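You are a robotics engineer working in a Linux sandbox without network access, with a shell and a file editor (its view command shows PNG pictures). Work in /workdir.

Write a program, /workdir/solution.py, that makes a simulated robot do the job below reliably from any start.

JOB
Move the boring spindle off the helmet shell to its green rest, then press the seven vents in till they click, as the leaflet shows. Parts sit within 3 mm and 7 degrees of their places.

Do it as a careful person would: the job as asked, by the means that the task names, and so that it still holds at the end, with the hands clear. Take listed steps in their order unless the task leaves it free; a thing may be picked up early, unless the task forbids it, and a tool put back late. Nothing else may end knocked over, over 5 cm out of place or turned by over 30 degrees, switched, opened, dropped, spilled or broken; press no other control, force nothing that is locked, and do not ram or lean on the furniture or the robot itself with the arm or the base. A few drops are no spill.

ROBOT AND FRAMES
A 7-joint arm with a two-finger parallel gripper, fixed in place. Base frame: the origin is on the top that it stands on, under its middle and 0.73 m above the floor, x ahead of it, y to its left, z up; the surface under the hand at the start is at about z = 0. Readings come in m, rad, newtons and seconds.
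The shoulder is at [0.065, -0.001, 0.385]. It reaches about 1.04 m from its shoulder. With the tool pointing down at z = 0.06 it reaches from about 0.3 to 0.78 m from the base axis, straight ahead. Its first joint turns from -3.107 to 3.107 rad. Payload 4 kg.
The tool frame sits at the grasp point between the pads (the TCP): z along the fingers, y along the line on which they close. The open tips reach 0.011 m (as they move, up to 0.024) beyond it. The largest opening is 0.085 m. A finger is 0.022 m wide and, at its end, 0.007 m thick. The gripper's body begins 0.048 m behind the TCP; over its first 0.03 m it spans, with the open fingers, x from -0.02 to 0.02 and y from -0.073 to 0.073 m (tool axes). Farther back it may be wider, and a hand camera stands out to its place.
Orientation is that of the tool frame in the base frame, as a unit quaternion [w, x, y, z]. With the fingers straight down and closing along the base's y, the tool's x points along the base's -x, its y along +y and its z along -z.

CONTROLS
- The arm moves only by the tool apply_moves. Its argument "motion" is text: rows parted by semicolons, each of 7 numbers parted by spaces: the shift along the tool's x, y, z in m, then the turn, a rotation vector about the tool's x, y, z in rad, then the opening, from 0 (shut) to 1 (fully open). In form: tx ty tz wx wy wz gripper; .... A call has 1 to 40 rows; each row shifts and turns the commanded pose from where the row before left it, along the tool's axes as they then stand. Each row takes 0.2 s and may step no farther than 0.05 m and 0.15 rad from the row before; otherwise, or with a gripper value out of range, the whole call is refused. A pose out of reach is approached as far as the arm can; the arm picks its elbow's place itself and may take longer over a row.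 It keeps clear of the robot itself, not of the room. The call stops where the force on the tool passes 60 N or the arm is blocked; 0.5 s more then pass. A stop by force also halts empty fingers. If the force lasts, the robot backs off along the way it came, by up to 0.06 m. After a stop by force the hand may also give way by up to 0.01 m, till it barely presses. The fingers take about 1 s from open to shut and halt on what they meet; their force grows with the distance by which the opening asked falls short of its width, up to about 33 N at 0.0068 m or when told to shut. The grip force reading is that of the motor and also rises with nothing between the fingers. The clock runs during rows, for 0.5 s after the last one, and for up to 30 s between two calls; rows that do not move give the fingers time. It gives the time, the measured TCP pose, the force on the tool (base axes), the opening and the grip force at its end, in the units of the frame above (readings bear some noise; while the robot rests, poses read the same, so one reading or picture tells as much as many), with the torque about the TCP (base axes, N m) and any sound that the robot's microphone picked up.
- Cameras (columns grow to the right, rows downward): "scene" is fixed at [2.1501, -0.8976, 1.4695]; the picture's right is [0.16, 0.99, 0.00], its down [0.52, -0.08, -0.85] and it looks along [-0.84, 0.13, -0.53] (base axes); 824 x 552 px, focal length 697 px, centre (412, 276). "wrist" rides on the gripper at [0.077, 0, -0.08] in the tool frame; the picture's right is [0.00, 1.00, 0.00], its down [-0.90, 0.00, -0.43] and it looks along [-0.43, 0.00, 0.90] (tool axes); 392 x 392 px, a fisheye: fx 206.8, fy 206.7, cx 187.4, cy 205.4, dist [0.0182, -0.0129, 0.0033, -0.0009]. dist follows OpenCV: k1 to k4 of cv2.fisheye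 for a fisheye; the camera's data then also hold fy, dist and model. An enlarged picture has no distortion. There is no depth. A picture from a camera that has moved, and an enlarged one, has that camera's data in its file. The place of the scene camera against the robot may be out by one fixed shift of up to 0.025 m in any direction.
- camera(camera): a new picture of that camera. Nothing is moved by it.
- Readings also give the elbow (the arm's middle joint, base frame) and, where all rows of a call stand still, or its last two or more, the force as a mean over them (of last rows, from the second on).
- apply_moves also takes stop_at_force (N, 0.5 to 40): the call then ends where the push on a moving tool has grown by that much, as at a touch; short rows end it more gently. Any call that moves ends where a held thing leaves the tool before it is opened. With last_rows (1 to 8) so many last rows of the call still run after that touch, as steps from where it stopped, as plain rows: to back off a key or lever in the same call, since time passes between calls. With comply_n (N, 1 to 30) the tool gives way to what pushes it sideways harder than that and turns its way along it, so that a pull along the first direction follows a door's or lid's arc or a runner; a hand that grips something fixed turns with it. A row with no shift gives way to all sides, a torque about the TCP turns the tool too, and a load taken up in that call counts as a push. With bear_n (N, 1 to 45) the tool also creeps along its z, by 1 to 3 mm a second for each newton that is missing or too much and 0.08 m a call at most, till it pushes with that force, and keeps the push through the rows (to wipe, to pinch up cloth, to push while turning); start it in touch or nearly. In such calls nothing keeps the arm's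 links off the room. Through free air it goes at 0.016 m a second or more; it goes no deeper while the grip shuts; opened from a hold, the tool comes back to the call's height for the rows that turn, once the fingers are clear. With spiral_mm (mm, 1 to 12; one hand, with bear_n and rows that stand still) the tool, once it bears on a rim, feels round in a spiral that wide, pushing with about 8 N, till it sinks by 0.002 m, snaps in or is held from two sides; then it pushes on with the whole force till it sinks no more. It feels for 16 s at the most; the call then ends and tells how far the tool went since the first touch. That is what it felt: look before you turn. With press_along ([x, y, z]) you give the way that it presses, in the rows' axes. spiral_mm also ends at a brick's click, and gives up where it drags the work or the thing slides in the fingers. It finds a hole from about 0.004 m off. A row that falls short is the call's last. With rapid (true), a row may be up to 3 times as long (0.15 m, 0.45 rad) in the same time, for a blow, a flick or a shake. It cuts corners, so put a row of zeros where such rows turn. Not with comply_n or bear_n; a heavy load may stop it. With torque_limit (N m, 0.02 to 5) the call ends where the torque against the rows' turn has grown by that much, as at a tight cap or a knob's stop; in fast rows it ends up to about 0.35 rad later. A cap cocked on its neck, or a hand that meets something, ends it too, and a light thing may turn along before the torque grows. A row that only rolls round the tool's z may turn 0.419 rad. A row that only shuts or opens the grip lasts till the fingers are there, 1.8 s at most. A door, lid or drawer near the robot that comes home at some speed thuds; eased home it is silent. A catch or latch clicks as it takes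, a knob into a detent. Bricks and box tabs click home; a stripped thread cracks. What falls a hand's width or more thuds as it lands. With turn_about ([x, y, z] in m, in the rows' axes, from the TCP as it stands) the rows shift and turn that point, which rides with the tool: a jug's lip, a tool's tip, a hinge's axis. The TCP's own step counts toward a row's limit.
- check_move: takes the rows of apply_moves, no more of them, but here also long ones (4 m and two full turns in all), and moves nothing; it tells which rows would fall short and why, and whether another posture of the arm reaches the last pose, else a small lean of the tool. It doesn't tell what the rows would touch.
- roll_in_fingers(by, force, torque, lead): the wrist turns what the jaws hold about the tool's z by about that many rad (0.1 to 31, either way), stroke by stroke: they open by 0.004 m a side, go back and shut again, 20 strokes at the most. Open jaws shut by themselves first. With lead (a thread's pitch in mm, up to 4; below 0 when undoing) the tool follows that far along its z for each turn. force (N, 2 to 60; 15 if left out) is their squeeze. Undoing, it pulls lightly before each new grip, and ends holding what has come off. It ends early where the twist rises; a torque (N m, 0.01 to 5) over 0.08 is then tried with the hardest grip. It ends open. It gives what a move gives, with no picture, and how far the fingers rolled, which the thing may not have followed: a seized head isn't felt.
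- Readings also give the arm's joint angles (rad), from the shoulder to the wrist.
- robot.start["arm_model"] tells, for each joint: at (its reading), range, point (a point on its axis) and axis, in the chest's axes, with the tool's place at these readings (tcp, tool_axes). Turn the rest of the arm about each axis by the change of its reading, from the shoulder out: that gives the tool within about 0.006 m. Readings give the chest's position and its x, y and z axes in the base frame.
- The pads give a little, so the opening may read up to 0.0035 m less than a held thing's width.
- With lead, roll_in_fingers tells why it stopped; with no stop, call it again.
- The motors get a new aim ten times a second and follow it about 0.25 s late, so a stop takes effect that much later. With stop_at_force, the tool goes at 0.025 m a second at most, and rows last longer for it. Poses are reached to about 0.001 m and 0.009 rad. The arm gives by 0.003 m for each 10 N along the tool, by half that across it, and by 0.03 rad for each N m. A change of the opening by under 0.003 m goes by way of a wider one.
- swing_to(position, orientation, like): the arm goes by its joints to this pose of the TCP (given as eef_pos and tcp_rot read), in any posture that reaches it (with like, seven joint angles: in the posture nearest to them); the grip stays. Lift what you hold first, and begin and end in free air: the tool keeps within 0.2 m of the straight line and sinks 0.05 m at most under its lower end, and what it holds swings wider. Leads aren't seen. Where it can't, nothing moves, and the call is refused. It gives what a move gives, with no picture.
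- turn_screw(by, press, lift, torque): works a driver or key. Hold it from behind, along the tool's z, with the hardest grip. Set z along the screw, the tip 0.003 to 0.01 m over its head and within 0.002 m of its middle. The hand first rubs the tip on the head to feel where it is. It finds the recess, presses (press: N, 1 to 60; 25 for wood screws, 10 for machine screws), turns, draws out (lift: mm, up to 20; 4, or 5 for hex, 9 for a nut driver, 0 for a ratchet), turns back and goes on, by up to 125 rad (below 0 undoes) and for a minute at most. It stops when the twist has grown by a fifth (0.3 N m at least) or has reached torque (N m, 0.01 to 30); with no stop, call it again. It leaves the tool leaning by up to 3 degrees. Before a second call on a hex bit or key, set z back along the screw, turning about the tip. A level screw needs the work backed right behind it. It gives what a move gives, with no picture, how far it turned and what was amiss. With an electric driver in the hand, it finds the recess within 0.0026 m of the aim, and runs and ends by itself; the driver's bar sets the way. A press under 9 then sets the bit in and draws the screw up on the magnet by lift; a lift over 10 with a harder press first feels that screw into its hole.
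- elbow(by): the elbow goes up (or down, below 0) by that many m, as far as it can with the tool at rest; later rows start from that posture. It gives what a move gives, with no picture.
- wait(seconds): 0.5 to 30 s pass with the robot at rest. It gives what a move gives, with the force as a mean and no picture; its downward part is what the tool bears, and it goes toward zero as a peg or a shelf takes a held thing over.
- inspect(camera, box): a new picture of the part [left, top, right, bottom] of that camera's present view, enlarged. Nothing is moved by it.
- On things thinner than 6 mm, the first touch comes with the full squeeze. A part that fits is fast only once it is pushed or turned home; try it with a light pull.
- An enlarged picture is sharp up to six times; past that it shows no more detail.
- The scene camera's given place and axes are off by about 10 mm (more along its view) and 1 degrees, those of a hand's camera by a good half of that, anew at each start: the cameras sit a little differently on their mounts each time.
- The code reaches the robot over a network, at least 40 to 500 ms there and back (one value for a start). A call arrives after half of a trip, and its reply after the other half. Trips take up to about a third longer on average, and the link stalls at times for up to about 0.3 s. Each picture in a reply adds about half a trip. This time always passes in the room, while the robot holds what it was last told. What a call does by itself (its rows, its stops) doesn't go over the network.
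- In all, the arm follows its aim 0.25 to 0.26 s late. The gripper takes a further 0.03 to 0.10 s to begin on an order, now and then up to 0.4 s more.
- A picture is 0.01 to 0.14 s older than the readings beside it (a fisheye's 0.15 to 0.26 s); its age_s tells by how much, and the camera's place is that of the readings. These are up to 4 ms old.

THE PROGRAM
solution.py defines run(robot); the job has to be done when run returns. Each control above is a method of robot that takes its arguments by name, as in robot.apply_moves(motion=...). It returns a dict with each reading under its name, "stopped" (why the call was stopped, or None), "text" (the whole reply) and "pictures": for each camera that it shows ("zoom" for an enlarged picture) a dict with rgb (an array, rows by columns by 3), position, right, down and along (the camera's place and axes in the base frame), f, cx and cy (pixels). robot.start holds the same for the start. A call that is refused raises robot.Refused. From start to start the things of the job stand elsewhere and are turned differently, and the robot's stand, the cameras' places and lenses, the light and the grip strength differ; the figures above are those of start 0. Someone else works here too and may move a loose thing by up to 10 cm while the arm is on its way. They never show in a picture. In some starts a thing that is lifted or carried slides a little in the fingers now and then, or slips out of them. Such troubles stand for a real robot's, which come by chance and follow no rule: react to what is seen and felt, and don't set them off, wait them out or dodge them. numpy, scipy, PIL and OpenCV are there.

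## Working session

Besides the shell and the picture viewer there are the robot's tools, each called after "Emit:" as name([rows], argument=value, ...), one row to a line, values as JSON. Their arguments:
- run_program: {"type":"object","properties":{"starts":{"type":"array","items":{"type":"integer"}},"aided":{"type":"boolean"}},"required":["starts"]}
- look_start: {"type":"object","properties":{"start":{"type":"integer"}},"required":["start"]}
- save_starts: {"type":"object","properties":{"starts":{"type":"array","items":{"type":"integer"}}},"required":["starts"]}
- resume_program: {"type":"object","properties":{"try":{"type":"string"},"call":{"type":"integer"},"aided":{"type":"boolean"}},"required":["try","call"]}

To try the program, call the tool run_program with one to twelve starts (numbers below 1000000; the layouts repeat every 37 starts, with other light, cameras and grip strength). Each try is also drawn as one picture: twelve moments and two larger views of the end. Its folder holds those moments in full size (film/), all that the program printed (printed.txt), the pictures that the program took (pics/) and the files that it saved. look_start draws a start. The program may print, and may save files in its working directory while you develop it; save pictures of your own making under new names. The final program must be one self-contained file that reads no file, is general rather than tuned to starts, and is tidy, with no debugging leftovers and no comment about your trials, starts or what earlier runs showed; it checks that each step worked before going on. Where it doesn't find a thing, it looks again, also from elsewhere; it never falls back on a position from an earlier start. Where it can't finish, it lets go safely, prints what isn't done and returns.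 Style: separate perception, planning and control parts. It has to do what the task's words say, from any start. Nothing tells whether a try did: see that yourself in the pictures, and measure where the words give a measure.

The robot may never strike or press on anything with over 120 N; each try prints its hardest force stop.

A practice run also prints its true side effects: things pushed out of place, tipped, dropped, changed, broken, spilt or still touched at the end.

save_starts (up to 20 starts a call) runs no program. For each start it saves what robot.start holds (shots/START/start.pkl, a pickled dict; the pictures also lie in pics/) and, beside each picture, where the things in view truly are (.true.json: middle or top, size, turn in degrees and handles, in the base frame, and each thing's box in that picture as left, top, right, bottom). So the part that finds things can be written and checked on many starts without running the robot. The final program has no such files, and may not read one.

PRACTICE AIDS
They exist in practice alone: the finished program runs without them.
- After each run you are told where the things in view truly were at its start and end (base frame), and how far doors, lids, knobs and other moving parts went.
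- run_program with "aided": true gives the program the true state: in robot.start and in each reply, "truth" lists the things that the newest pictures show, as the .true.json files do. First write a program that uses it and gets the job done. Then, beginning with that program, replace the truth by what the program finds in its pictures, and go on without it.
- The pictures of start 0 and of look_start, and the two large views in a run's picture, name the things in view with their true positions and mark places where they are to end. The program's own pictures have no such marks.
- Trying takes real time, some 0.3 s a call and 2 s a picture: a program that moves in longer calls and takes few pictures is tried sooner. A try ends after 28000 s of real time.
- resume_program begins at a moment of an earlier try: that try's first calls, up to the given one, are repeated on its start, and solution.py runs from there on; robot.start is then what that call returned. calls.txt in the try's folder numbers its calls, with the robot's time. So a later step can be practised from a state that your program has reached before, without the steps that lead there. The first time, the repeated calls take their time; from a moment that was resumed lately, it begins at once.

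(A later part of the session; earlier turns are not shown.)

```bash
cd /workdir && cat src/20_plan.py
```

```text
# ======================================================================================
# Planning
# ======================================================================================

def beyond(gaps):
    """The signed distance from a box-like body, given the gaps beyond its pairs of faces."""
    return np.sqrt(sum(np.maximum(gap, 0) ** 2 for gap in gaps)) + np.minimum(np.max(gaps, 0), 0)


def box_distance(xyz, low, high):
    return beyond([np.maximum(a - v, v - b) for v, a, b in zip(xyz, low, high)])


def post_distance(xyz, x, y, radius, low, high):
    return beyond([np.hypot(xyz[0] - x, xyz[1] - y) - radius, np.maximum(low - xyz[2], xyz[2] - high)])


class World:
    """The obstacles: the fixtures, the spindle where it stands, loose and seated vents."""

    def __init__(self, jig, spindle=None):
        self.jig, self.spindle = jig, spindle
        self.loose, self.seated = [], []

    def floor(self, points):
        """The height of the table, board, plate or rack under the points."""
        x, y, _ = np.moveaxis(self.jig.local(points), -1, 0)[..., None]
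        x0, x1, y0, y1, top = SLABS.T
        return np.max(top * (x > x0) * (x < x1) * (y > y0) * (y < y1), -1)

    def distance(self, points, ignore=None):
        """How far the points are from the nearest obstacle other than the one to ignore."""
        base = np.ascontiguousarray(points.reshape(-1, 3).T)
        local = np.ascontiguousarray(self.jig.local(base.T).T)
        scaled = (local.T - SHELL_CENTRE) / SHELL_HALF
        found = [base[2], (norm(scaled) - 1) * norm(scaled) / norm(scaled / SHELL_HALF),
                 post_distance(local, *REST_TOP[:2], REST_RADIUS, REST_TOP[2] - REST_DEPTH, REST_TOP[2]),
                 post_distance(local, *REST_TOP[:2], 0.014, 0, REST_TOP[2]),
                 box_distance(base, *STAND_PLATE)]
        found += [post_distance(base, *post) for post in STAND_POSTS]
        found += [np.max(faces[:, :3] @ local - faces[:, 3:], 0) for faces in SURROUNDINGS]
        found += [box_distance(local, (x0, y0, -1), (x1, y1, top)) for x0, x1, y0, y1, top in SLABS]
        found += [norm(local.T - clamp) - 0.02 for clamp in CLAMPS]
        found += [norm(base.T - vent.centre) - 0.015 for vent in self.loose + self.seated
                  if vent is not ignore]
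        if self.spindle is not None and self.spindle is not ignore:
            found.append(box_distance(self.spindle.local(base.T).T, *SPINDLE_BOX))
        return np.min(found, 0).reshape(points.shape[:-1])

    def settled(self, vent, eye):
        """The vent moved along the line of sight onto the surface under it, unless it is
        clearly propped up higher."""
        ray = vent.centre - eye
        gap = vent.centre[2] - vent_height(vent.axis) - self.floor(vent.centre)
        return vent.shifted(-ray * gap / ray[2]) if gap < 0.03 * norm(ray) else vent

    def in_sight(self, eye, points):
        share = np.linspace(0.035 / norm(eye - points), 1, 18).T[..., None]
        return self.distance(points[:, None] + share * (eye - points)[:, None]).min(1) > 0.011

    def cells(self, xs, ys):
        """Places on the jig frame's grid where the head of a loose vent could be."""
        points = self.jig.out(grid(xs, ys, [0]))
        points[:, 2] = self.floor(points) + 0.014
        return points[World(self.jig, self.spindle).distance(points) > 0.004]


def world_at_first(jig):
    return World(jig, Spindle(jig.out(COLLARS[0].centre), jig.R))


def stands_on(spindle, place, tolerance):
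    return norm(spindle.p - place) < tolerance and angle(spindle.R[:, 2], UP) < 20 * tolerance


def clear_of_hand(tool, opening, points):
    """Whether the hand's camera has the points in its view and not behind the fingers."""
    rays = unit(tool.local(points) - CAMERA.p)
    balls = hand_balls(opening)
    balls = balls[balls[:, 2] > -0.06]
    offsets = balls[:, :3] - CAMERA.p
    hidden = angle(rays[:, None], offsets) < np.arcsin(balls[:, 3] / norm(offsets)) + 0.05
    return ~hidden.any(1) & (angle(rays, CAMERA.R[:, 2]) < 0.85)


def arm_chain(q):
    """The elbow, the wrist and the forearm's axes at the joint angles q."""
    upper = turn_about(UP, q[..., 0]) @ turn_about(EY, q[..., 1])
    fore = upper @ turn_about(-UP, q[..., 2]) @ turn_about(EY, q[..., 3])
    elbow = SHOULDER + UPPER_ARM * upper[..., 2]
    return elbow, elbow + FOREARM * fore[..., 2], fore


def tool_at(q):
    _, wrist, fore = arm_chain(q)
    R = fore @ turn_about(-UP, q[..., 4]) @ turn_about(EY, q[..., 5]) @ turn_about(UP, np.pi - q[..., 6])
    return Frame(wrist + HAND_LENGTH * R[..., 2], R)


def postures(tool, twist):
    """The joint angles for tool poses, given the third joint's angle and with the sixth bent
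    forward; and how far they are from the ends of their ranges (below 0: out of reach)."""
    reach = tool.p - HAND_LENGTH * tool.R[..., 2] - SHOULDER
    cosine = (dot(reach, reach) - UPPER_ARM ** 2 - FOREARM ** 2) / (2 * UPPER_ARM * FOREARM)
    bend = np.arccos(np.clip(cosine, -1, 1))
    ahead, aside = FOREARM * np.sin(bend) * np.cos(twist), -FOREARM * np.sin(bend) * np.sin(twist)
    level = dot(reach[..., :2], reach[..., :2]) - aside ** 2
    out = np.sqrt(np.maximum(level, 0))
    q = np.zeros((*out.shape, 7))
    q[..., 0] = np.arctan2(reach[..., 1], reach[..., 0]) - np.arctan2(aside, out)
    q[..., 1] = np.arctan2(out, reach[..., 2]) - np.arctan2(ahead, UPPER_ARM + FOREARM * np.cos(bend))
    q[..., 2], q[..., 3] = twist, bend
    rest = np.swapaxes(arm_chain(q)[2], -1, -2) @ tool.R
    q[..., 4] = -np.arctan2(rest[..., 1, 2], rest[..., 0, 2])
    q[..., 5] = np.arccos(np.clip(rest[..., 2, 2], -1, 1))
    q[..., 6] = np.pi - np.arctan2(rest[..., 2, 1], -rest[..., 2, 0])
    q = wrap(q)
    room = np.minimum(q - JOINT_LOW, JOINT_HIGH - q).min(-1)
    return q, np.min([room, q[..., 3] - 0.2, q[..., 5] - 0.2, 4 * (out - 0.08)], 0)


def posture_at(tool, reading):
    """The joint angles, near those read, at which the arm's model has the tool at that pose."""
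    def misses(q):
        model = tool_at(q)
        return np.r_[model.p - tool.p, 0.2 * (model.R - tool.R).ravel(), 0.01 * (q - reading)]

    return least_squares(misses, reading).x


def hand_points(tool, balls):
    return tool.p[..., None, :] + balls[:, :3] @ np.swapaxes(tool.R, -1, -2)


def arm_clearance(world, q):
    """The least gap between the arm's links and the world, or the upper arm and the hand."""
    elbow, wrist, _ = arm_chain(q)
    links = [SHOULDER + t * (elbow - SHOULDER) for t in (0.5, 0.62, 0.75, 0.87)]
    links += [elbow + t * (wrist - elbow) for t in np.linspace(0, 0.85, 6)]
    links = np.stack(links, -2)
    hand = hand_points(tool_at(q), np.array([(0, 0, 0), (0, 0, -0.1), (0.06, 0, -0.12)]))
    own = norm(hand[..., None, :] - links[..., None, :4, :]).min((-1, -2)) - 0.13
    return np.minimum(world.distance(links).min(-1) - 0.06, own)


def clearance(world, q, balls):
    hand = world.distance(hand_points(tool_at(q), balls)) - balls[:, 3]
    return np.minimum(hand.min(-1), arm_clearance(world, q))


def travel_time(a, b):
    return np.abs(a - b).max(-1) / 0.34 + 0.7


def plan_route(world, start, goal, balls, chance):
    """Postures that lead the hand's balls from start to goal with room to spare, or None."""
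    ends = np.array([start, goal])
    end_room = clearance(world, ends, balls)

    def free(q):
        wanted = np.minimum(0.7 * end_room, end_room) - 0.002 + 0.06 * np.abs(q[:, None] - ends).max(-1)
        return clearance(world, q, balls) > np.minimum(wanted.min(1), 0.035)

    def passable(a, b):
        return free(np.linspace(a, b, 3 + int(np.abs(a - b).max() / 0.035))).all()

    if passable(start, goal):
        return [start, goal]
    nodes = [ends]
    for q in ends:
        tool = tool_at(q)
        shifts = np.r_[np.outer([0.05, 0.1, 0.17, 0.25, 0.35], UP), np.outer([-0.05, -0.12], tool.R[:, 2]),
                       chance.normal([0, 0, 0.15], 0.1, (25, 3))]
        nodes.append(postures(tool.shifted(shifts), q[2])[0])
    blend = start + chance.random((200, 1)) * (goal - start)
    blend += chance.normal([0, -0.3, 0, -0.1, 0, 0, 0], 0.35, (200, 7)) * np.linspace(0.3, 2, 200)[:, None]
    nodes = np.concatenate(nodes + [blend])
    usable = np.all((nodes > JOINT_LOW + 0.05) & (nodes < JOINT_HIGH - 0.05), 1) & free(nodes)
    usable &= (nodes[:, 3] > 0.25) & (nodes[:, 5] > 0.15)
    usable[:2] = True
    nodes = nodes[usable]
    costs = travel_time(nodes[:, None], nodes) + 0.5 * norm(nodes[:, None] - nodes) ** 1.5
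    passed = set()
    for _ in range(500):
        before = dijkstra(costs, indices=1, return_predecessors=True)[1]
        if before[0] < 0:
            break
        route = [0]
        while route[-1] != 1:
            route.append(before[route[-1]])
        for a, b in zip(route, route[1:]):
            if (a, b) not in passed and not passable(nodes[a], nodes[b]):
                costs[a, b] = costs[b, a] = 0
                break
            passed.add((a, b))
        else:
            return list(nodes[route])
    return None


@dataclass
class Station:
    """A tool pose to work at, the pose from which it is approached in a straight line, and
    the arm's posture there."""
    pose: Frame
    entry: Frame
    posture: np.ndarray
    opening: float
    cost: float
    index: int


TWISTS = steps(-1.5, 1.5, 0.5)


def stations(world, now, poses, costs, backs=0.0, opening=FULL_OPENING, ignore=None, margin=0.0):
    """Those of the poses that the hand and arm can take, cheapest first. `backs` are the
    shifts from the poses to their entries; `now` is the arm's posture."""
    if not len(costs):
        return []
    backs = np.broadcast_to(backs, poses.p.shape)
    balls = hand_balls(opening)
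    points = hand_points(poses, balls)
    gaps = np.min([world.distance(points + t * backs[:, None], ignore) for t in (0, 0.2, 0.5, 1)], 0)
    gaps -= balls[:, 3] + margin
    fingers, body = gaps[:, balls[:, 3] < 0.02].min(1), gaps[:, balls[:, 3] >= 0.02].min(1)
    costs = costs + 0.5 * np.clip(1 - fingers / 0.003, 0, 1) + 2 * np.clip(1 - body / 0.025, 0, 1) ** 2
    keep = np.flatnonzero((fingers > 0) & (body > 0.002))
    if not len(keep):
        return []
    tools = Frame(poses.p[keep, None], poses.R[keep, None])
    (inner, inner_room), (outer, outer_room) = (
        postures(tools.shifted(t * backs[keep, None]), TWISTS) for t in (0, 1))
    room = np.minimum(inner_room, outer_room)
    total = costs[keep, None] + 0.3 * np.abs(TWISTS) + 2 * np.clip(1 - room / 0.3, 0, 1) ** 2
    if now is not None:
        total += 0.12 * travel_time(now, outer)
    total[(room < 0.06) | (np.abs(inner - outer).max(-1) > 0.9)] = np.inf
    order = np.argsort(total, None)[:min(1500, np.isfinite(total).sum())]
    if not len(order):
        return []
    rows, columns = np.unravel_index(order, total.shape)
    gap = np.minimum(*(arm_clearance(world, q[rows, columns]) for q in (inner, outer)))
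    total = total[rows, columns] + 2 * np.clip(1 - gap / 0.04, 0, 1) ** 2
    found = {}
    for k in np.argsort(total):
        index = keep[rows[k]]
        if gap[k] > margin and index not in found and len(found) < 40:
            pose = Frame(poses.p[index], poses.R[index])
            found[index] = Station(pose, pose.shifted(backs[index]), outer[rows[k], columns[k]],
                                   opening, total[k], index)
    return list(found.values())


def vantages(world, now, eyes, yaws, costs=0.0):
    """Stations with the tool upright and the camera at one of the eyes; costs by eye and yaw."""
    R = np.tile(turn_about(UP, yaws) @ TOOL_DOWN, (len(eyes), 1, 1))
    poses = Frame(np.repeat(eyes, len(yaws), 0) - R @ CAMERA.p, R)
    costs = np.broadcast_to(costs, (len(eyes), len(yaws))).ravel()
    return stations(world, now, poses, costs, margin=0.025)


def vantages_round(world, now, point, height, used):
    """Vantages that look at a point from some height over it, from sides other than the used ones."""
    yaws, radius = circle(12), 0.3 * height + 0.07
    eyes = point + height * UP - radius * turn_about(UP, yaws) @ EX
    costs = 3 * wrap(yaws[:, None] - yaws) ** 2
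    for eye in used:
        costs += 6 * np.exp(-(norm(eyes - eye) / (1.2 * radius)) ** 2)[:, None]
    hidden = [not World(world.jig).in_sight(eye, point[None] + 0.01 * UP)[0] for eye in eyes]
    return vantages(world, now, eyes, yaws, costs + 3 * np.array(hidden)[:, None])


def spindle_balls(spindle):
    heights, radii = np.array([(-11, 6), (2, 17), (24, 22), (52, 29), (76, 29), (100, 29), (121, 29)]).T
    return np.c_[spindle.out(np.outer(heights, UP) / 1000), radii / 1000]


def way_out(world, balls):
    """The shift, upright if that scrapes nothing, that takes the balls well clear of the world."""
    ways = unit(UP + np.r_[[(0, 0, 0)], 0.4 * spokes(UP, 8), spokes(UP, 8)])
    shifts = ways[:, None] * steps(0, 0.3, 0.01)[:, None]
    gaps = (world.distance(shifts[:, :, None] + balls[:, :3]) - balls[:, 3])
    scraping = np.maximum(np.minimum(gaps[:, :1], 0) - gaps, 0).max((1, 2))
    best = np.argmin(scraping + 0.012 * angle(ways, UP))
    return shifts[best, np.argmax(gaps[best].min(1) > 0.014)]


def spindle_holds():
    """Ways for the spindle to sit in the fingers (tool frame) and how poor each is. The table
    gives the fingers' lean in degrees, and in mm the grip's height and how far it stops short."""
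    table = [(0, 112, 0, 0), (20, 117, 0, 0.4), (40, 121, 0, 0.8), (135, 55, 6, 1.5)]
    table += [(lean, height, short, 1) for height in (55, 75, 95, 110)
              for lean, short in ((60, 11), (75, 7), (90, 7), (105, 7), (120, 11))]
    table += [(lean, 18, 4, 3) for lean in (150, 165, 180)]
    holds = []
    for lean, height, short, cost in table:
        for side in (-1, 1) if lean % 180 else (1,):
            R = turn(EY * np.radians(side * lean)) @ TOOL_DOWN
            cap_hidden = side * lean > 30
            holds.append((Spindle((short * UP - height * R[:, 2]) / 1000, R), cost + 1.5 * cap_hidden))
    return holds


def tool_holding(held, spindle):
    """The tool poses at which a spindle that is held so has the given poses."""
    R = spindle.R @ held.R.T
    return Frame(spindle.p - R @ held.p, R)


def rest_stations(world, now, held, rest):
    """Ways to stand the held spindle on its rest, rather square to the jig and not turned."""
    yaws = circle(24)
    poses = tool_holding(held, Frame(rest, turn_about(UP, yaws) @ world.jig.R))
    costs = np.abs(np.sin(2 * yaws))
    if now is not None:
        costs += 0.3 * (3 - np.einsum("nij,ij->n", poses.R, tool_at(now).R))
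    return stations(world, now, poses, costs, (SPINDLE_BIT + 0.03) * UP, ignore=world.spindle)


def resting_costs(world, rest):
    """The spindle's holds, each made dearer by how awkward it is to stand it on its rest so."""
    holds = []
    for held, cost in spindle_holds():
        found = rest_stations(world, None, held, rest)
        holds.append((held, cost + (found[min(2, len(found) - 1)].cost if found else 15)))
    return holds


def spindle_stations(world, now, spindle, holds, failed=()):
    """Ways to pick the spindle up, cheapest first; those like the failed poses come late."""
    faces = Frame(spindle.p, spindle.R @ turn_about(UP, circle(4)))
    tools = [tool_holding(held, faces) for held, _ in holds]
    poses = Frame(np.concatenate([tool.p for tool in tools]), np.concatenate([tool.R for tool in tools]))
    costs = np.repeat([cost for _, cost in holds], 4) + 50 * norm((poses.p - spindle.centre)[:, :2])
    costs += 2 * np.abs(poses.R[:, 2, 1]) + repeats(poses, failed)
    found = []
    for opening, extra in ((FULL_OPENING, 0), (0.058, 1)):
        found += stations(world, now, poses, costs + extra, -0.07 * poses.R[..., 2], opening, spindle)
    return sorted(found, key=lambda station: station.cost)


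def repeats(poses, failed):
    """An extra cost for poses that are like the failed ones."""
    return sum(3 * ((np.einsum("nij,ij->n", poses.R, pose.R) > 2.85) & (norm(poses.p - pose.p) < 0.02))
               for pose in failed)


def free_spots(world, now, room):
    """Places on the table with that much room round them, the handiest first, with costs."""
    spots = world.jig.out(grid(steps(-0.35, 0.4, 0.05), [-0.21, -0.25], [0]))
    spots = spots[world.distance(spots + 0.05 * UP) > 0.045]
    for vent in world.loose:
        spots = spots[norm(spots - vent.centre) > room]
    unhandy = 8 * np.abs(norm((spots - SHOULDER)[:, :2]) - 0.46) + norm(spots - tool_at(now).p)
    return [(spots[k], unhandy[k]) for k in np.argsort(unhandy)[:6]]


def lay_down_stations(world, now, held, holds):
    """Ways to lay the held spindle down, or stand it on its cap, for a new grip."""
    lying = turn(EY * np.pi / 2) @ turn_about(UP, circle(4))
    targets, costs = [], []
    for spot, unhandy in free_spots(world, now, 0.11):
        for R in turn_about(UP, circle(8)) @ world.jig.R:
            targets += [Spindle(spot + UP * SPINDLE_WIDTH / 2 - SPINDLE_BALANCE * face[:, 2], face)
                        for face in R @ lying]
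            targets.append(Spindle(spot + UP * SPINDLE_TOP, R @ TOOL_DOWN))
            costs += [unhandy + 3 * abs(R[:, 0] @ world.jig.R[:, 1])] * 4 + [unhandy + 5]
    if not targets:
        return
    poses = tool_holding(held, Frame(*map(np.array, zip(*((t.p, t.R) for t in targets)))))
    found = stations(world, now, poses, np.array(costs), 0.06 * UP, 0.062, margin=-0.002)
    dear = []
    for station in found:
        next_grips = spindle_stations(world, station.posture, targets[station.index], holds)
        if next_grips and next_grips[0].cost < 14:
            yield station
        else:
            dear.append(station)
    yield from dear


WIDE, NARROW = 0.042, 0.031
PAD_CORNERS = grid([-PAD_HALF, PAD_HALF], [0], [PAD_TIP])
FINGERS_ALONG = np.array([0, 0, 1.0])
LEANS = np.linspace(-0.72, 0.72, 13)


def fingertip_lead(centres, direction):
    """How far the fingertips reach past a vent's head middle along a direction (tool frame)."""
    return np.max([dot(corner - centres, direction) for corner in PAD_CORNERS], 0)


def insertable(held):
    """Whether a vent that is held so (tool frame) can be pressed home."""
    return (angle(-held.axis, FINGERS_ALONG) < 0.8 and abs(held.axis[1]) < 0.3
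            and fingertip_lead(held.centre, -held.axis) < HEAD_HALF + 0.001)


def grasps(world, vent, opening, seating):
    """Tool poses that pinch the vent, and their costs. The cheapest hold it ready for its
    hole (`seating` is the cost of that by LEANS); dearer ones let it be stood up, laid on its
    side or just moved, for a new grip."""
    closings = np.r_[spokes(vent.axis, 24), [vent.axis, -vent.axis]]
    closings = closings[np.abs(closings[:, 2]) < 0.3]
    steepest = unit(closings * closings[:, 2:] - UP)
    R = np.stack([np.cross(closings, steepest), closings, steepest], -1)
    R = (R[:, None] @ turn_about(EY, np.radians(steps(-60, 60, 5)))).reshape(-1, 3, 3)
    axes, downs = vent.axis @ R, -R[:, 2]
    lean = np.arctan2(axes[:, 0], -axes[:, 2])
    endwise = np.abs(axes[:, 1]) > 0.5
    centres = grid(steps(-0.009, 0.009, 0.001), [0], steps(0.014, 0.027, 0.0005))
    line = centres[:, None] + axes[:, None, None] * np.linspace(-HEAD_HALF, 0.0043, 12)[:, None]
    inside = np.minimum(PAD_HALF - np.abs(line[..., 0]), PAD_TIP - line[..., 2])
    hold = np.clip(inside / 0.001, 0, 1).mean(-1) + 20 * np.clip(inside, 0, 0.005).mean(-1)
    hold -= 3 * np.abs(centres[:, 0])
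    pads = grid([-0.012, 0.012], np.outer([-1, 1], [opening / 2, opening / 2 + 0.009]).ravel(), [0.005])
    floors = world.floor(vent.centre + pads @ np.swapaxes(R, 1, 2)).max(1)
    hold[fingertip_lead(centres, downs[:, None]) > vent.centre[2] - floors[:, None] - 0.0022] = 0
    sides = unit(FINGERS_ALONG - axes * axes[:, 2:])
    purposes = ((-axes, HEAD_HALF - 0.0012, np.interp(lean, LEANS, seating, 99, 99) + lean ** 2),
                (-axes, 0.013, 3 + np.abs(lean)), (sides, 0.0095, 8 + sides[:, 0] ** 2 + endwise),
                (axes, 0.004, 12 + axes[:, 0] ** 2))
    places, turns, costs = [], [], []
    for direction, lead, cost in purposes:
        merit = hold * (fingertip_lead(centres, direction[:, None]) < lead)
        use = (direction[:, 0] < 0.66) & (direction[:, 2] > 0.55) & (merit.max(1) > 0.45) & (cost < 20)
        middle = vent.centre - np.outer(endwise * STEM_LENGTH / 2, vent.axis)
        places.append((middle - np.einsum("nij,nj->ni", R, centres[merit.argmax(1)]))[use])
        turns.append(R[use])
        costs.append((cost + 3 * (1 - merit.max(1)) + 2 * np.abs(R[:, 2, 1]))[use])
    return Frame(np.concatenate(places), np.concatenate(turns)), np.concatenate(costs)


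def grasp_stations(world, now, vent, seating, failed=()):
    """Ways to pick the vent up, cheapest first; those like the failed poses come late."""
    found = []
    for opening, extra in ((WIDE, 0.0), (NARROW, 0.7)):
        if not found or found[0].cost > 2.5:
            poses, costs = grasps(world, vent, opening, seating)
            found += stations(world, now, poses, costs + extra + repeats(poses, failed),
                              -0.055 * poses.R[..., 2], opening, vent)
    return sorted(found, key=lambda station: station.cost)


def tool_for(held, target, like):
    """The tool pose that brings the held vent to the target with the least turn from `like`."""
    R = turn_onto(like @ held.axis, target.axis) @ like
    return Frame(target.centre - R @ held.centre, R)


def placings(held, target):
    """Tool poses all round the target's axis that bring the held vent there."""
    R = turn_about(target.axis, circle(24)) @ turn_onto(held.axis, target.axis)
    return Frame(target.centre - R @ held.centre, R)


def seat_stations(world, now, held, seat):
    poses = placings(held, seat)
    return stations(world, now, poses, 0.5 * angle(poses.R[..., 2], -UP), 0.035 * seat.axis,
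                    0.036, margin=-0.0015)


def seating_costs(world, seat):
    """How awkward it is to press a vent home that leans in the fingers by each of LEANS."""
    costs = []
    for lean in LEANS:
        axis = np.array([np.sin(lean), 0, -np.cos(lean)])
        centre = PAD_CORNERS[int(lean < 0)] + axis * 0.005 if abs(lean) > 0.3 else FINGERS_ALONG * 0.021
        found = seat_stations(world, None, Part(centre, axis), seat)
        costs.append(found[min(2, len(found) - 1)].cost + (len(found) < 3) if found else 99)
    return np.array(costs) - min(min(costs), 20)


def put_down_stations(world, now, held, seating):
    """Ways to stand or lay the held vent in a free place from which it can be gripped anew,
    each with the vent as it will lie."""
    targets, poses, costs = [], [], []
    for spot, unhandy in free_spots(world, now, 0.09):
        for axis in np.r_[[UP, -UP], spokes(UP, 8) @ world.jig.R.T]:
            target = Part(spot + UP * (vent_height(axis) + 0.001), axis, held.colour)
            ring = placings(held, target)
            rolls_to_edge = abs(axis @ world.jig.R[:, 0])
            for p, R in zip(ring.p, ring.R):
                if R[2, 2] < -0.45 and abs(R[2, 1]) < 0.3:
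                    targets.append(target)
                    poses.append((p, R))
                    costs.append(unhandy + 4 * (1 - axis[2]) + rolls_to_edge + 3 * abs(R[2, 1]))
    if not poses:
        return
    poses = Frame(*map(np.array, zip(*poses)))
    prospects, dear = {}, []
    for station in stations(world, now, poses, np.array(costs), 0.04 * UP, 0.036, margin=-0.001):
        target = targets[station.index]
        if target not in prospects:
            next_grips = grasp_stations(world, station.posture, target, seating)
            prospects[target] = next_grips[0].cost if next_grips else np.inf
        if prospects[target] < 7 - 4 * min(target.axis[2], 0):
            yield station, target
        else:
            dear.append((station, target))
    yield from sorted(dear, key=lambda pair: prospects[pair[1]])


def search_stations(world, now, cells, weights, visited):
    """Vantages over the table, by how much weight of the cells they show from above."""
    eyes = world.jig.out(grid(steps(-0.45, 0.45, 0.1), steps(-0.34, 0.16, 0.1), [0.3, 0.43]))
    eyes = eyes[np.all([norm(eyes - eye) > 0.03 for eye in visited] + [world.distance(eyes) > 0.08], 0)]
    cells, weights = cells[::1 + len(cells) // 300], weights[::1 + len(cells) // 300]
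    gains = np.zeros(len(eyes))
    for k, eye in enumerate(eyes):
        under = angle(eye - cells, UP) < 0.55
        if under.any():
            gains[k] = weights[under] @ world.in_sight(eye, cells[under])
    useful = gains > 0
    if not useful.any():
        return []
    return vantages(world, now, eyes[useful], circle(8), -2 * np.log(gains[useful, None]))
```

```bash
cd /workdir && sed -n 1,280p src/40_job.py
```

```text
# ======================================================================================
# The job
# ======================================================================================

class Job:
    def __init__(self, robot):
        self.robot, self.arm = robot, Arm(robot)
        self.survey = self.world = self.rack_holes = None
        self.held = self.lost_at = None
        self.failed, self.unsettled = [], False
        self.chance = np.random.default_rng(0)
        self.left = ["spindle to its rest"] + [f"{collar.colour} vent" for collar in COLLARS]

    def do(self):
        self.attempt(self.locate_jig, 2)
        self.attempt(self.calibrate_camera, 3)
        self.attempt(self.park_spindle, 10)
        self.left.pop(0)
        self.attempt(self.note_vents, 3)
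        for number in range(len(COLLARS)):
            seating, self.failed = seating_costs(self.world, self.survey.seat(number)), []
            self.attempt(lambda: self.fit_vent(number, seating), 14)
            self.world.seated.append(self.survey.seat(number))
            self.left.pop(0)

    def attempt(self, step, times):
        """Repeat a step until it reports that it is done."""
        reason = "it did not work out"
        for _ in range(times):
            try:
                if step():
                    return
            except Setback as setback:
                log("SETBACK", setback)  #dbg
                reason = setback
                if self.held and not self.arm.holding:
                    self.note_loss()
        raise Setback(reason)

    def note_loss(self):
        """What was held has fallen: get the hand out of its way and let it come to rest."""
        arm = self.arm
        if isinstance(self.held, Spindle):
            self.world.spindle, self.unsettled = self.held.out_of(arm.tool), True
        self.held, self.lost_at = None, arm.tool.p * [1, 1, 0]
        arm.line(arm.aim.shifted(0.05 * UP))
        arm.grip(WIDE)
        arm.pause(2)

    def check_grip(self):
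        if not self.arm.holding:
            raise Setback("what was held slipped out of the fingers")

    def balls(self):
        """The hand and its load, in the tool frame."""
        load = spindle_balls(self.held) if isinstance(self.held, Spindle) else [(0, 0, PAD_TIP, 0.018)]
        return np.r_[hand_balls(max(self.arm.opening, self.arm.width)), load]

    def travel(self, options):
        """Go to the entry of the first of the stations that can be reached, and return it."""
        arm = self.arm
        for station in islice(options, 8):
            now, before = arm.posture, arm.reply
            if np.abs(now - station.posture).max() < 0.25 and norm(arm.aim.p - station.entry.p) < 0.03:
                there = arm.line(station.entry)
            else:
                route = plan_route(self.world, now, station.posture, self.balls(), self.chance)
                log("  route", route and len(route) - 1)  #dbg
                there = route and all(arm.swing(a, b) for a, b in zip(route, route[1:]))
            if self.held:
                self.check_grip()
            if arm.reply is not before and arm.reply["stopped"]:
                raise Setback("the arm was stopped on its way")
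            if there and (np.allclose(station.pose.p, station.entry.p) or arm.can_reach(station.pose)):
                return station
        raise Setback("there was no free way to go")

    def view_from(self, eye, yaws, costs=0.0):
        """Put the camera at the eye, or failing that near it."""
        shifts = np.r_[[(0, 0, 0)], 0.06 * spokes(UP, 6), 0.13 * spokes(UP, 6), [0.06 * UP]]
        self.travel(vantages(self.world, self.arm.posture, eye + shifts, yaws,
                             costs + 25 * norm(shifts)[:, None]))

    def in_view(self, points):
        eye = self.arm.tool.out(CAMERA.p)
        return (self.world.in_sight(eye, points)
                & clear_of_hand(self.arm.tool, max(self.arm.opening, self.arm.width), points))

    # ---- finding the jig ----

    def locate_jig(self):
        pictures, arm = self.robot.start["pictures"], self.arm
        jig = find_jig(Picture(pictures["wrist"])) or find_jig(Picture(pictures["scene"]))
        for k in range(8):
            if jig:
                self.world = world_at_first(jig)
                self.view_from(jig.out([0.08, -0.03, 0.56] + 0.05 * min(k, 1) * spokes(UP, 8)[k]), circle(8))
            else:
                raised = arm.aim.shifted(UP * max(0.0, 0.52 - arm.aim.p[2]))
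                arm.line(Frame(raised.p, turn(UP * (1.2, 1.2, -2.4, -1.2, -1.2)[k % 5]) @ raised.R))
            seen = find_jig(arm.look())
            if seen and jig:
                self.survey = Survey(seen, np.zeros(6), np.zeros((len(MARKS), 2)))
                self.world = world_at_first(seen)
                return True
            jig = jig or seen or find_jig(Picture(self.robot.camera(camera="scene")["pictures"]["scene"]))
        raise Setback("the jig with the spindle and the rest was not found")

    def view_marks(self, eyes, usable):
        """Pictures of the usable marks from the eyes (jig frame), with the hand turned anew each time."""
        arm, views, used = self.arm, [], []
        marks = np.array([disc.centre for disc, _ in self.survey.discs()])
        groups = np.split(np.arange(len(marks)), np.cumsum([len(COLLARS) - 1, len(RACKS[0])]))
        for eye in eyes:
            yaws = circle(16)
            self.view_from(self.survey.jig.out(eye), yaws,
                           sum(4 * np.exp(-wrap(yaws - yaw) ** 2 / 0.8) for yaw in used))
            used.append(np.arctan2(-arm.aim.R[1, 0], -arm.aim.R[0, 0]))
            eye, unhidden = arm.tool.out(CAMERA.p), usable & self.in_view(marks + 0.012 * UP)
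            for group in groups:
                rays = unit(marks[group[unhidden[group]]] - eye)
                if len(rays):
                    half = angle(rays, rays.mean(0)).max() * 0.35 + 0.04
                    views.append((arm.zoom(eye + unit(rays.mean(0)) * 0.35, half).data, unhidden))
        return views

    def calibrate_camera(self):
        """Look at the jig from four sides and fit its place and the camera's mounting error."""
        self.arm.grip(FULL_OPENING)
        views = self.view_marks([(0.2, -0.06, 0.48), (0.02, -0.13, 0.48), (-0.17, -0.02, 0.48),
                                 (0.07, 0.1, 0.48)], True)
        keep("calib", (self.survey, views))  #dbg
        survey, misses = calibrate(self.survey, views, UNKNOWN)
        log("calibrated", survey.jig.p, np.degrees(np.arctan2(survey.jig.R[1, 0], survey.jig.R[0, 0])), survey.mount, survey.offsets.ravel(), len(misses), np.median(misses), np.mean(misses < 0.001))  #dbg
        log("collars", np.array([c.within(survey.jig).centre for c in survey.collars()[1:]]).ravel() * 1000, "truth", true_thing("spindle"))  #dbg
        if np.sum(misses < 0.001) < 14 or np.median(misses) > 0.001:
            self.locate_jig()
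            raise Setback("the camera could not be calibrated on the jig")
        self.survey, self.world, self.arm.mount = survey, world_at_first(survey.jig), survey.mount
        self.rack_holes = np.array([disc.centre for disc, radius in survey.discs()
                                    if radius == RACK_HOLE_RADIUS])
        return True

    def resurvey(self):
        """Sight the open collars and the rest anew, in case the jig has been nudged."""
        usable = np.array([radius != RACK_HOLE_RADIUS for _, radius in self.survey.discs()])
        usable[:max(0, len(self.world.seated) - 1)] = False
        views = self.view_marks([(0.13, -0.08, 0.46), (0.1, 0.03, 0.48)], usable)
        survey, misses = calibrate(self.survey, views, NUDGED)
        log("resurvey", (survey.numbers() - self.survey.numbers())[:3] * 1000, misses * 1000)  #dbg
        if np.median(misses) < 0.002:
            self.survey = survey

    # ---- the spindle ----

    def park_spindle(self):
        """One round of getting the spindle onto its rest; whether it stands there."""
        arm, world = self.arm, self.world
        if not self.held:
            world.spindle = self.find_spindle()
            if self.unsettled:
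                self.resurvey()
                self.note_vents()
                self.unsettled = False
            if stands_on(world.spindle, self.survey.rest(), 0.003):
                return True
            self.pick_spindle()
        self.lift_spindle()
        options = rest_stations(world, arm.posture, self.held, self.survey.rest())
        if options:
            self.travel(options)
            self.seat_spindle()
        else:
            self.lay_spindle_down()
        return False

    def find_spindle(self):
        """Look from several sides, first where it was last, till the spindle's pose is sure."""
        arm, cap, eyes, views = self.arm, self.world.spindle.cap, [], []

        def caps(picture):
            return [place for place, misfit in sorted(sightings(picture, "orange", 0.041, 0.02, 0.33),
                                                      key=lambda pair: pair[1]) if misfit < 0.4]

        for _ in range(8):
            height = max(0.2, 0.44 - cap[2])
            self.travel(vantages_round(self.world, arm.posture, cap, height, eyes[-3:]))
            eyes.append(arm.tool.out(CAMERA.p))
            seen = caps(arm.look())
            if not seen:
                seen = caps(Picture(self.robot.camera(camera="scene")["pictures"]["scene"]))
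                cap = seen[0] if seen else self.survey.jig.out(self.chance.uniform(-0.2, 0.2, 3) * [1, 1, 0])
                continue
            cap = seen[0]
            view = CapView(arm.zoom(cap, 0.15), cap)
            views += [view] * view.shows_cap
            for count in range(min(len(views), 3), 1, -1):
                spindle = fit_spindle(views[-count:])
                log("spindle", round(spindle.score, 2), spindle.out(0.061 * UP), np.degrees(angle(spindle.R[:, 2], UP)), spindle.R[:, 2], true_thing("spindle"))  #dbg
                if spindle.score > SURE:
                    return spindle
        raise Setback("the spindle was not found")

    def pick_spindle(self):
        arm, world, spindle = self.arm, self.world, self.world.spindle
        holds = resting_costs(world, self.survey.rest())
        station = self.travel(spindle_stations(world, arm.posture, spindle, holds, self.failed))
        arm.grip(station.opening)
        seen = settle_spindle([CapView(arm.zoom(spindle.centre, 0.09), spindle.centre)], [spindle])
        log("pick spindle", station.cost, spindle.within(station.pose).p, spindle.within(station.pose).R[:, 2], station.opening, "check", seen.score, seen.cap - spindle.cap)  #dbg
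        if seen.score < LIKELY or norm(seen.cap - spindle.cap) > 0.006:
            raise Setback("the spindle has been moved")
        if arm.line(station.pose, stop_at_force=6):
            arm.grip(0)
        if not (arm.holding and 0.034 < arm.width < 0.049):
            self.failed.append(station.pose)
            arm.grip(station.opening)
            arm.line(station.entry)
            raise Setback("the grip on the spindle failed")
        self.held, world.spindle = spindle.within(station.pose), None

    def look_at_held_spindle(self):
        """Measure how the spindle sits in the fingers, and return where it is."""
        arm = self.arm
        self.check_grip()
        picture = arm.zoom(arm.tool.out(self.held.out(0.09 * UP)), 0.08)
        self.check_grip()
        seen = spindle_in_hand(picture, arm.tool, self.held)
        log("spindle in hand", round(seen.score, 2), seen.p * 1000, np.degrees(np.arcsin(seen.R[:2, 2])), "centre", seen.out_of(arm.tool).out(0.061 * UP), np.degrees(angle(seen.out_of(arm.tool).R[:, 2], UP)), true_thing("spindle"), arm.reply["ft_torque"])  #dbg
        if seen.score > LIKELY:
            self.held = seen
        return self.held.out_of(arm.tool)

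    def lift_spindle(self):
        """Lift the spindle till a picture shows that it hangs clear of everything."""
        arm = self.arm

        def shift():
            balls = self.balls()
            return way_out(self.world, np.c_[arm.tool.out(balls[:, :3]), balls[:, 3]])

        for _ in range(4):
            if shift().any():
                arm.line(arm.aim.shifted(shift() + 0.008 * UP), 0.008, stop_at_force=16)
            self.look_at_held_spindle()
            if not shift().any():
                return
        self.release_spindle()
        self.failed.append(arm.aim)
        raise Setback("the spindle could not be lifted clear")

    def seat_spindle(self):
        """Lower the bit into the rest's hole, and let go once the flange is seen to be down."""
        arm, rest = self.arm, self.survey.rest()
        spindle = self.look_at_held_spindle()
        for offset in np.r_[[(0, 0, 0)], 0.002 * spokes(UP, 5)]:
            for _ in range(4):
                upright = Frame(rest + offset, turn_onto(spindle.R[:, 2], UP) @ spindle.R)
                goal, before = tool_holding(self.held, upright), self.held
                if not arm.line(goal.shifted(UP * (SPINDLE_BIT + 0.01)), 0.01):
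                    raise Setback("the spindle could not be brought over its rest")
                spindle = self.look_at_held_spindle()
                if norm(self.held.p - before.p) < 0.0015:
                    break
            arm.line(goal.shifted(-0.012 * UP), 0.002, stop_at_force=7)
            if stands_on(self.look_at_held_spindle(), rest, 0.0045):
                return self.release_spindle()
            arm.line(arm.aim.shifted(UP * (SPINDLE_BIT + 0.01)), 0.005)
            spindle = self.look_at_held_spindle()
        raise Setback("the spindle did not enter its rest")

    def lay_spindle_down(self):
        arm = self.arm
        holds = resting_costs(self.world, self.survey.rest())
        station = self.travel(lay_down_stations(self.world, arm.posture, self.held, holds))
        arm.line(station.pose.shifted(-0.025 * UP), 0.003, stop_at_force=8)
        self.check_grip()
        self.release_spindle()

    def release_spindle(self):
```

```bash
cd /workdir && sed -n 280,540p src/40_job.py; cat tools/build.py tools/load.py tools/tjig.py
```

```text
    def release_spindle(self):
        arm = self.arm
        self.world.spindle, self.held = self.held.out_of(arm.tool), None
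        arm.grip(0.062)
        arm.line(arm.aim.backed(0.07), 0.012)

    # ---- finding vents ----

    def scan(self, picture, cells):
        """Note the vents that the picture shows at the cells, and return them."""
        found = []
        for vent in find_vents(picture, cells, self.rack_holes):
            if vent.score < SURE and picture.pixel_size(vent.centre) > 0.00045:
                vent = fit_vent(self.arm.zoom(vent.centre, 0.03), vent.centre, ALL_AXES, 0.005)
            plain = vent.colour in ("red", "blue") and vent.score > LIKELY
            log("  saw", vent.colour, round(vent.score, 2), vent.centre, vent.axis, true_error(vent))  #dbg
            if (plain or vent.colour and vent.score > SURE) and all(
                    norm(vent.centre - other.centre) > 0.018 for other in found):
                found.append(self.world.settled(vent, picture.camera.p))
        self.world.loose = found + [old for old in self.world.loose
                                    if all(norm(old.centre - new.centre) > 0.018 for new in found)]
        return found

    def note_vents(self):
        self.arm.grip(WIDE)
        self.search(lambda: len(self.world.loose) >= len(COLLARS), self.survey.jig.p, 1)
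        return True

    def search(self, enough, near, rounds):
        """Look the table over, starting near a point, until `enough` is found."""
        arm, world = self.arm, self.world
        for k in range(rounds):
            cells = world.cells(steps(-0.4, 0.42, 0.02), steps(-0.28, 0.26, 0.02)) if k == 0 else \
                world.cells(steps(-0.58, 0.58, 0.02), steps(-0.42, 0.36, 0.02))
            visited = []
            for _ in range(12):
                cells = self.scan_from_here(cells, near, enough)
                if enough():
                    return
                weights = 1 / (1 + (norm(cells - near) / 0.25) ** 4)
                options = search_stations(world, arm.posture, cells, weights, visited)
                if not options:
                    break
                visited.append(self.travel(options).pose.out(CAMERA.p))

    def scan_from_here(self, cells, near, enough):
        """Scan the cells that are in good view, tile by tile; returns the others."""
        eye = self.arm.tool.out(CAMERA.p)
        good = self.in_view(cells) & (angle(eye - cells, UP) < 0.7) & (norm(eye - cells) < 0.56)
        unseen, least = np.ones(len(cells), bool), min(6, max(1, good.sum() // 2))
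        while not enough():
            points = cells[good & unseen]
            counts = (norm(points[:, None] - points) < 0.1).sum(1)
            if not len(points) or counts.max() < least:
                break
            picture = self.arm.zoom(points[np.argmax(counts / (1 + norm(points - near)))], 0.115)
            shown = good & picture.shows(cells, 0.016)
            if not (shown & unseen).any():
                break
            log("  tile", cells[shown].mean(0), (shown & unseen).sum(), "of", unseen.sum())  #dbg
            self.scan(picture, cells[shown])
            unseen &= ~shown
        return cells[unseen]

    # ---- handling vents ----

    def fit_vent(self, number, seating):
        """One round of getting a vent into its seat; whether it is in."""
        if self.unsettled:
            self.resurvey()
            self.unsettled = False
        seat = self.survey.seat(number)
        if not self.held:
            self.pick(seat.colour, seating)
        if insertable(self.held) and seat_stations(self.world, None, self.held, seat):
            return self.insert(seat)
        self.put_down(seating)
        return False

    def pick(self, colour, seating):
        arm, world = self.arm, self.world

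        def known():
            return [vent for vent in world.loose if vent.colour == colour]

        if not known():
            self.search(known, self.survey.jig.p if self.lost_at is None else self.lost_at, 2)
        choices = [(grasp_stations(world, arm.posture, vent, seating, self.failed), vent) for vent in known()]
        choices = [choice for choice in choices if choice[0]]
        if not choices:
            world.loose = [vent for vent in world.loose if vent.colour != colour]
            raise Setback(f"no {colour} vent was found where it can be gripped")
        options, vent = min(choices, key=lambda choice: choice[0][0].cost)
        for fresh in (False, True, True, True):
            seen_from = arm.aim
            station = self.travel(options)
            log("pick", vent.colour, vent.centre, vent.axis, "cost", station.cost, "held", vent.within(station.pose).centre, vent.within(station.pose).axis, station.opening)  #dbg
            arm.grip(station.opening)
            if fresh and norm(seen_from.p - station.entry.p) < 0.04:
                break
            vent = self.look_again(vent)
            options = grasp_stations(world, arm.posture, vent, seating, self.failed)
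        if arm.line(station.pose, 0.005, stop_at_force=7) or norm(arm.tool.p - station.pose.p) < 0.002:
            arm.grip(0)
        if arm.holding and 0.017 < arm.width < 0.027:
            self.held = vent.within(station.pose)
            world.loose.remove(vent)
            arm.line(arm.aim.shifted(0.004 * UP).backed(0.008))
        else:
            self.failed.append(station.pose)
            arm.grip(station.opening)
        arm.line(station.entry)
        if not arm.holding:
            raise Setback("the grip on the vent failed")

    def look_again(self, vent):
        """The vent as it now lies, seen from close by."""
        world = self.world
        cells = world.cells(*(steps(v - 0.04, v + 0.04, 0.01) for v in world.jig.local(vent.centre)[:2]))
        world.loose.remove(vent)
        picture = self.arm.zoom(vent.centre, 0.05)
        found = [seen for seen in self.scan(picture, cells[picture.shows(cells, 0.01)])
                 if seen.colour == vent.colour]
        if not found:
            self.lost_at = vent.centre
            raise Setback("the vent has been moved")
        return min(found, key=lambda seen: norm(seen.centre - vent.centre))

    def look_in_hand(self):
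        """Measure how the vent sits in the fingers."""
        picture = self.arm.zoom(self.arm.tool.out(self.held.centre), 0.024)
        tool = self.arm.tool
        expected = self.held.out_of(tool)
        axes = turn_about(tool.R[:, 1], steps(-0.3, 0.3, 0.15)) @ expected.axis
        seen = fit_vent(picture, expected.centre, axes, 0.004)
        if seen.score < SURE:
            seen = max(seen, fit_vent(picture, expected.centre, ALL_AXES @ tool.R.T, 0.012),
                       key=lambda vent: vent.score)
        log("in hand", round(seen.score, 2), seen.within(tool).centre, seen.within(tool).axis, "expected", self.held.centre, self.held.axis, true_error(seen, tool))  #dbg
        if seen.score > LIKELY:
            self.held = replace(seen.within(tool), colour=self.held.colour)

    def line_up(self, target, way, gap):
        """Bring the held vent to `gap` short of the target, and return the tool pose that
        takes it all the way; None if the vent has shifted too much for that."""
        arm = self.arm
        for _ in range(3):
            before = self.held
            self.look_in_hand()
            if angle(before.axis, self.held.axis) > 0.35:
                return None
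            goal = tool_for(self.held, target, arm.aim.R)
            arm.line(goal.shifted(way * gap), 0.008)
            self.check_grip()
            if norm(before.centre - self.held.centre) < 0.003 and angle(before.axis, self.held.axis) < 0.1:
                break
        return goal

    def insert(self, seat):
        arm = self.arm
        self.travel(seat_stations(self.world, arm.posture, self.held, seat))
        goal = self.line_up(seat, seat.axis, STEM_LENGTH + 0.004)
        if goal is None:
            return False

        def short():
            return (arm.tool.p - goal.p) @ seat.axis

        arm.heard = ""
        arm.line(goal, 0.0015, stop_at_force=7)
        if short() > STEM_LENGTH - 0.003:
            arm.feel_in(-seat.axis, 12)
        if short() > STEM_LENGTH - 0.003:
            arm.line(arm.aim.shifted(0.025 * seat.axis))
            self.unsettled = True
            raise Setback("the vent did not enter its hole")
        arm.line(arm.aim.shifted(-(short() + 0.008) * seat.axis), 0.001, stop_at_force=20)
        log("pushed", short(), arm.heard)  #dbg
        arm.line(arm.tool)
        arm.grip(0.036)
        self.held = None
        arm.line(arm.aim.shifted(0.05 * seat.axis))
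        arm.grip(WIDE)
        return self.check_seat(seat)

    def check_seat(self, seat):
        """Whether the vent is home; one that stands proud is pressed with the fingertips."""
        arm = self.arm
        for _ in range(3):
            seen = fit_vent(arm.zoom(seat.centre, 0.03), seat.centre, [seat.axis], 0.008)
            proud = (seen.centre - seat.centre) @ seat.axis
            log("SEAT", round(seen.score, 2), seen.colour, (seen.centre - seat.centre) @ self.survey.jig.R * 1000, "proud", proud, "tilt", np.degrees(angle(seen.axis, seat.axis)), seen.within(self.survey.jig).centre, seen.within(self.survey.jig).axis, arm.heard[:8], true_error(seat, self.survey.jig))  #dbg
            clicked = "snap" in arm.heard or "click" in arm.heard
            if not clicked and (seen.score < LIKELY or seen.colour != seat.colour):
                self.lost_at = seat.centre * [1, 1, 0]
                return False
            if clicked and (proud < 0.004 or seen.score < LIKELY):
                return True
            self.press(seat)
        return proud < 0.002

    def press(self, seat):
        arm = self.arm
        arm.grip(0)
        tips = [Part(FINGERS_ALONG * (PAD_TIP + HEAD_HALF), -FINGERS_ALONG)]
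        for lean in (0.35, -0.35):
            axis = np.array([np.sin(lean), 0, -np.cos(lean)])
            tips.append(Part(PAD_CORNERS[int(lean < 0)] - axis * HEAD_HALF, axis))
        station = self.travel(option for tip in tips
                              for option in seat_stations(self.world, arm.posture, tip, seat)[:3])
        arm.line(station.pose.shifted(-0.009 * seat.axis), 0.0015, stop_at_force=24)
        arm.line(station.entry.shifted(0.015 * seat.axis))
        arm.grip(WIDE)

    def put_down(self, seating):
        """Stand or lay the held vent in a free place, to grip it anew."""
        arm, targets = self.arm, {}

        def options():
            for station, target in put_down_stations(self.world, arm.posture, self.held, seating):
                targets[station.index] = target
                yield station

        target = targets[self.travel(options()).index]
        log("put down", target.centre, target.axis)  #dbg
        goal = self.line_up(target, UP, 0.008)
        if goal is None:
            return
        arm.line(goal.shifted(-0.003 * UP), 0.001, stop_at_force=3)
        arm.grip(WIDE)
        self.held = None
        self.world.loose.append(target)
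        arm.line(arm.aim.backed(0.055), 0.012)

    def withdraw(self):
        """Put whatever is held down in a free place, and lift the hand clear."""
        def let_go():
            if isinstance(self.held, Spindle):
                self.lift_spindle()
                self.lay_spindle_down()
            elif self.held:
                self.put_down(np.zeros(len(LEANS)))
            return not self.held

        self.attempt(let_go, 3)
        self.arm.line(self.arm.aim.shifted(0.06 * UP), stop_at_force=10)


def run(robot):
    job = Job(robot)
    try:
        job.do()
        print("Done: the spindle is on its rest and the seven vents have clicked in.")
    except (Setback, robot.Refused) as trouble:
        print(f"Stopped, as {trouble}. Not done: {', '.join(job.left)}.")
    try:
        job.withdraw()
    except (Setback, robot.Refused) as trouble:
        print(f"The hand is not clear, as {trouble}.")
import glob,sys,re
s=''.join(open(f).read() for f in sorted(glob.glob('/workdir/src/*.py')))
if len(sys.argv)>1 and sys.argv[1]=='final':
    s=''.join(l for l in s.splitlines(True) if not l.rstrip().endswith('#dbg'))
else:
    s+='''

import pickle, time
np.set_printoptions(precision=4, suppress=True, linewidth=200)
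def log(*a): print(*a, flush=True)
def keep(name, x): pickle.dump((x[0].jig.p, x[0].jig.R, x[1]), open(name + ".pkl", "wb"))
TRUTH = {"all": []}
class Spy:
    def __init__(self, robot): self.__dict__["r"] = robot
    def __getattr__(self, name):
        f = getattr(self.r, name)
        if not callable(f) or name == "Refused": return f
        def call(**k):
            reply = f(**k)
            if reply.get("truth") and name in ("camera", "inspect"): TRUTH["all"] = reply["truth"]
            if "heard" in reply["text"] and name == "wait": log("   heard while waiting", reply["text"].partition("heard")[2][:30])
            return reply
        return call
def true_thing(name): return [(t["centre"], t["yaw"], t["tilt"]) for t in TRUTH["all"] if name in t["name"]]
def true_error(vent, frame=None):
    best = None
    for t in TRUTH["all"]:
        if t["name"].endswith(" vent"):
            a, y = np.radians(t["tilt"]), np.radians(t["yaw"])
            axis = np.array([np.sin(a) * np.cos(y), np.sin(a) * np.sin(y), np.cos(a)])
            d = vent.centre - 0.0045 * vent.axis - np.array(t["centre"])
            if best is None or norm(d) < best[0]: best = (norm(d), d if frame is None else d @ frame.R, t, axis)
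    if best is None: return ""
    return f"| true {best[2]['name'][:3]} err {np.round(best[1] * 1000, 1)} tilt {best[2]['tilt']} (mine {np.degrees(angle(vent.axis, UP)):.0f}) yaw {best[2]['yaw']}"
plain_run = run
def run(robot):
    plain_run(Spy(robot))
'''
    if len(sys.argv)>1: s+=open(sys.argv[1]).read()
open('/workdir/solution.py','w').write(s); print(len(s.splitlines()),'lines')
import sys,pickle,time,json,glob,os
for _f in sorted(glob.glob('/workdir/src/*.py')): exec(compile(open(_f).read(),_f,'exec'))
np.set_printoptions(precision=4,suppress=True,linewidth=170)
from PIL import Image
def ld(f):
    d=json.load(open(f+'.json')); d={k:np.array(v) if isinstance(v,list) else v for k,v in d.items()}; d['rgb']=np.array(Image.open(f+'.png').convert('RGB')); return d
def truth(s):
    t=json.load(open(f'/workdir/shots/{s%37}/pics/000_scene.true.json'))['things']; t2=json.load(open(f'/workdir/shots/{s%37}/pics/000_wrist.true.json'))['things']
    sp=[x for x in t+t2 if 'spindle' in x['name']][0]
    vs=[]
    for x in t+t2:
        if x['name'].endswith(' vent') and not any(x['centre']==y['centre'] for y in vs): vs.append(x)
    return level_frame(sp['centre'][0],sp['centre'][1],np.radians(sp['yaw'])),vs
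def yaw_of(f): return np.degrees(np.arctan2(f.R[1,0],f.R[0,0]))
def log(*a): pass
def true_error(*a): return ''
exec(open('/workdir/tools/load.py').read())
for s in range(37):
    d=pickle.load(open(f'shots/{s}/start.pkl','rb')); J,_=truth(s); o=f'{s:2d}'
    for c in ('wrist','scene'):
        j=find_jig(Picture(d['pictures'][c]))
        o+=f'  {c} '+('None'.ljust(30) if j is None else f'{((j.p-J.p)[:2]*1000).round(0)} {np.degrees(wrap(np.radians(yaw_of(j)-yaw_of(J)))):.1f}'.ljust(30))
    print(o)
```

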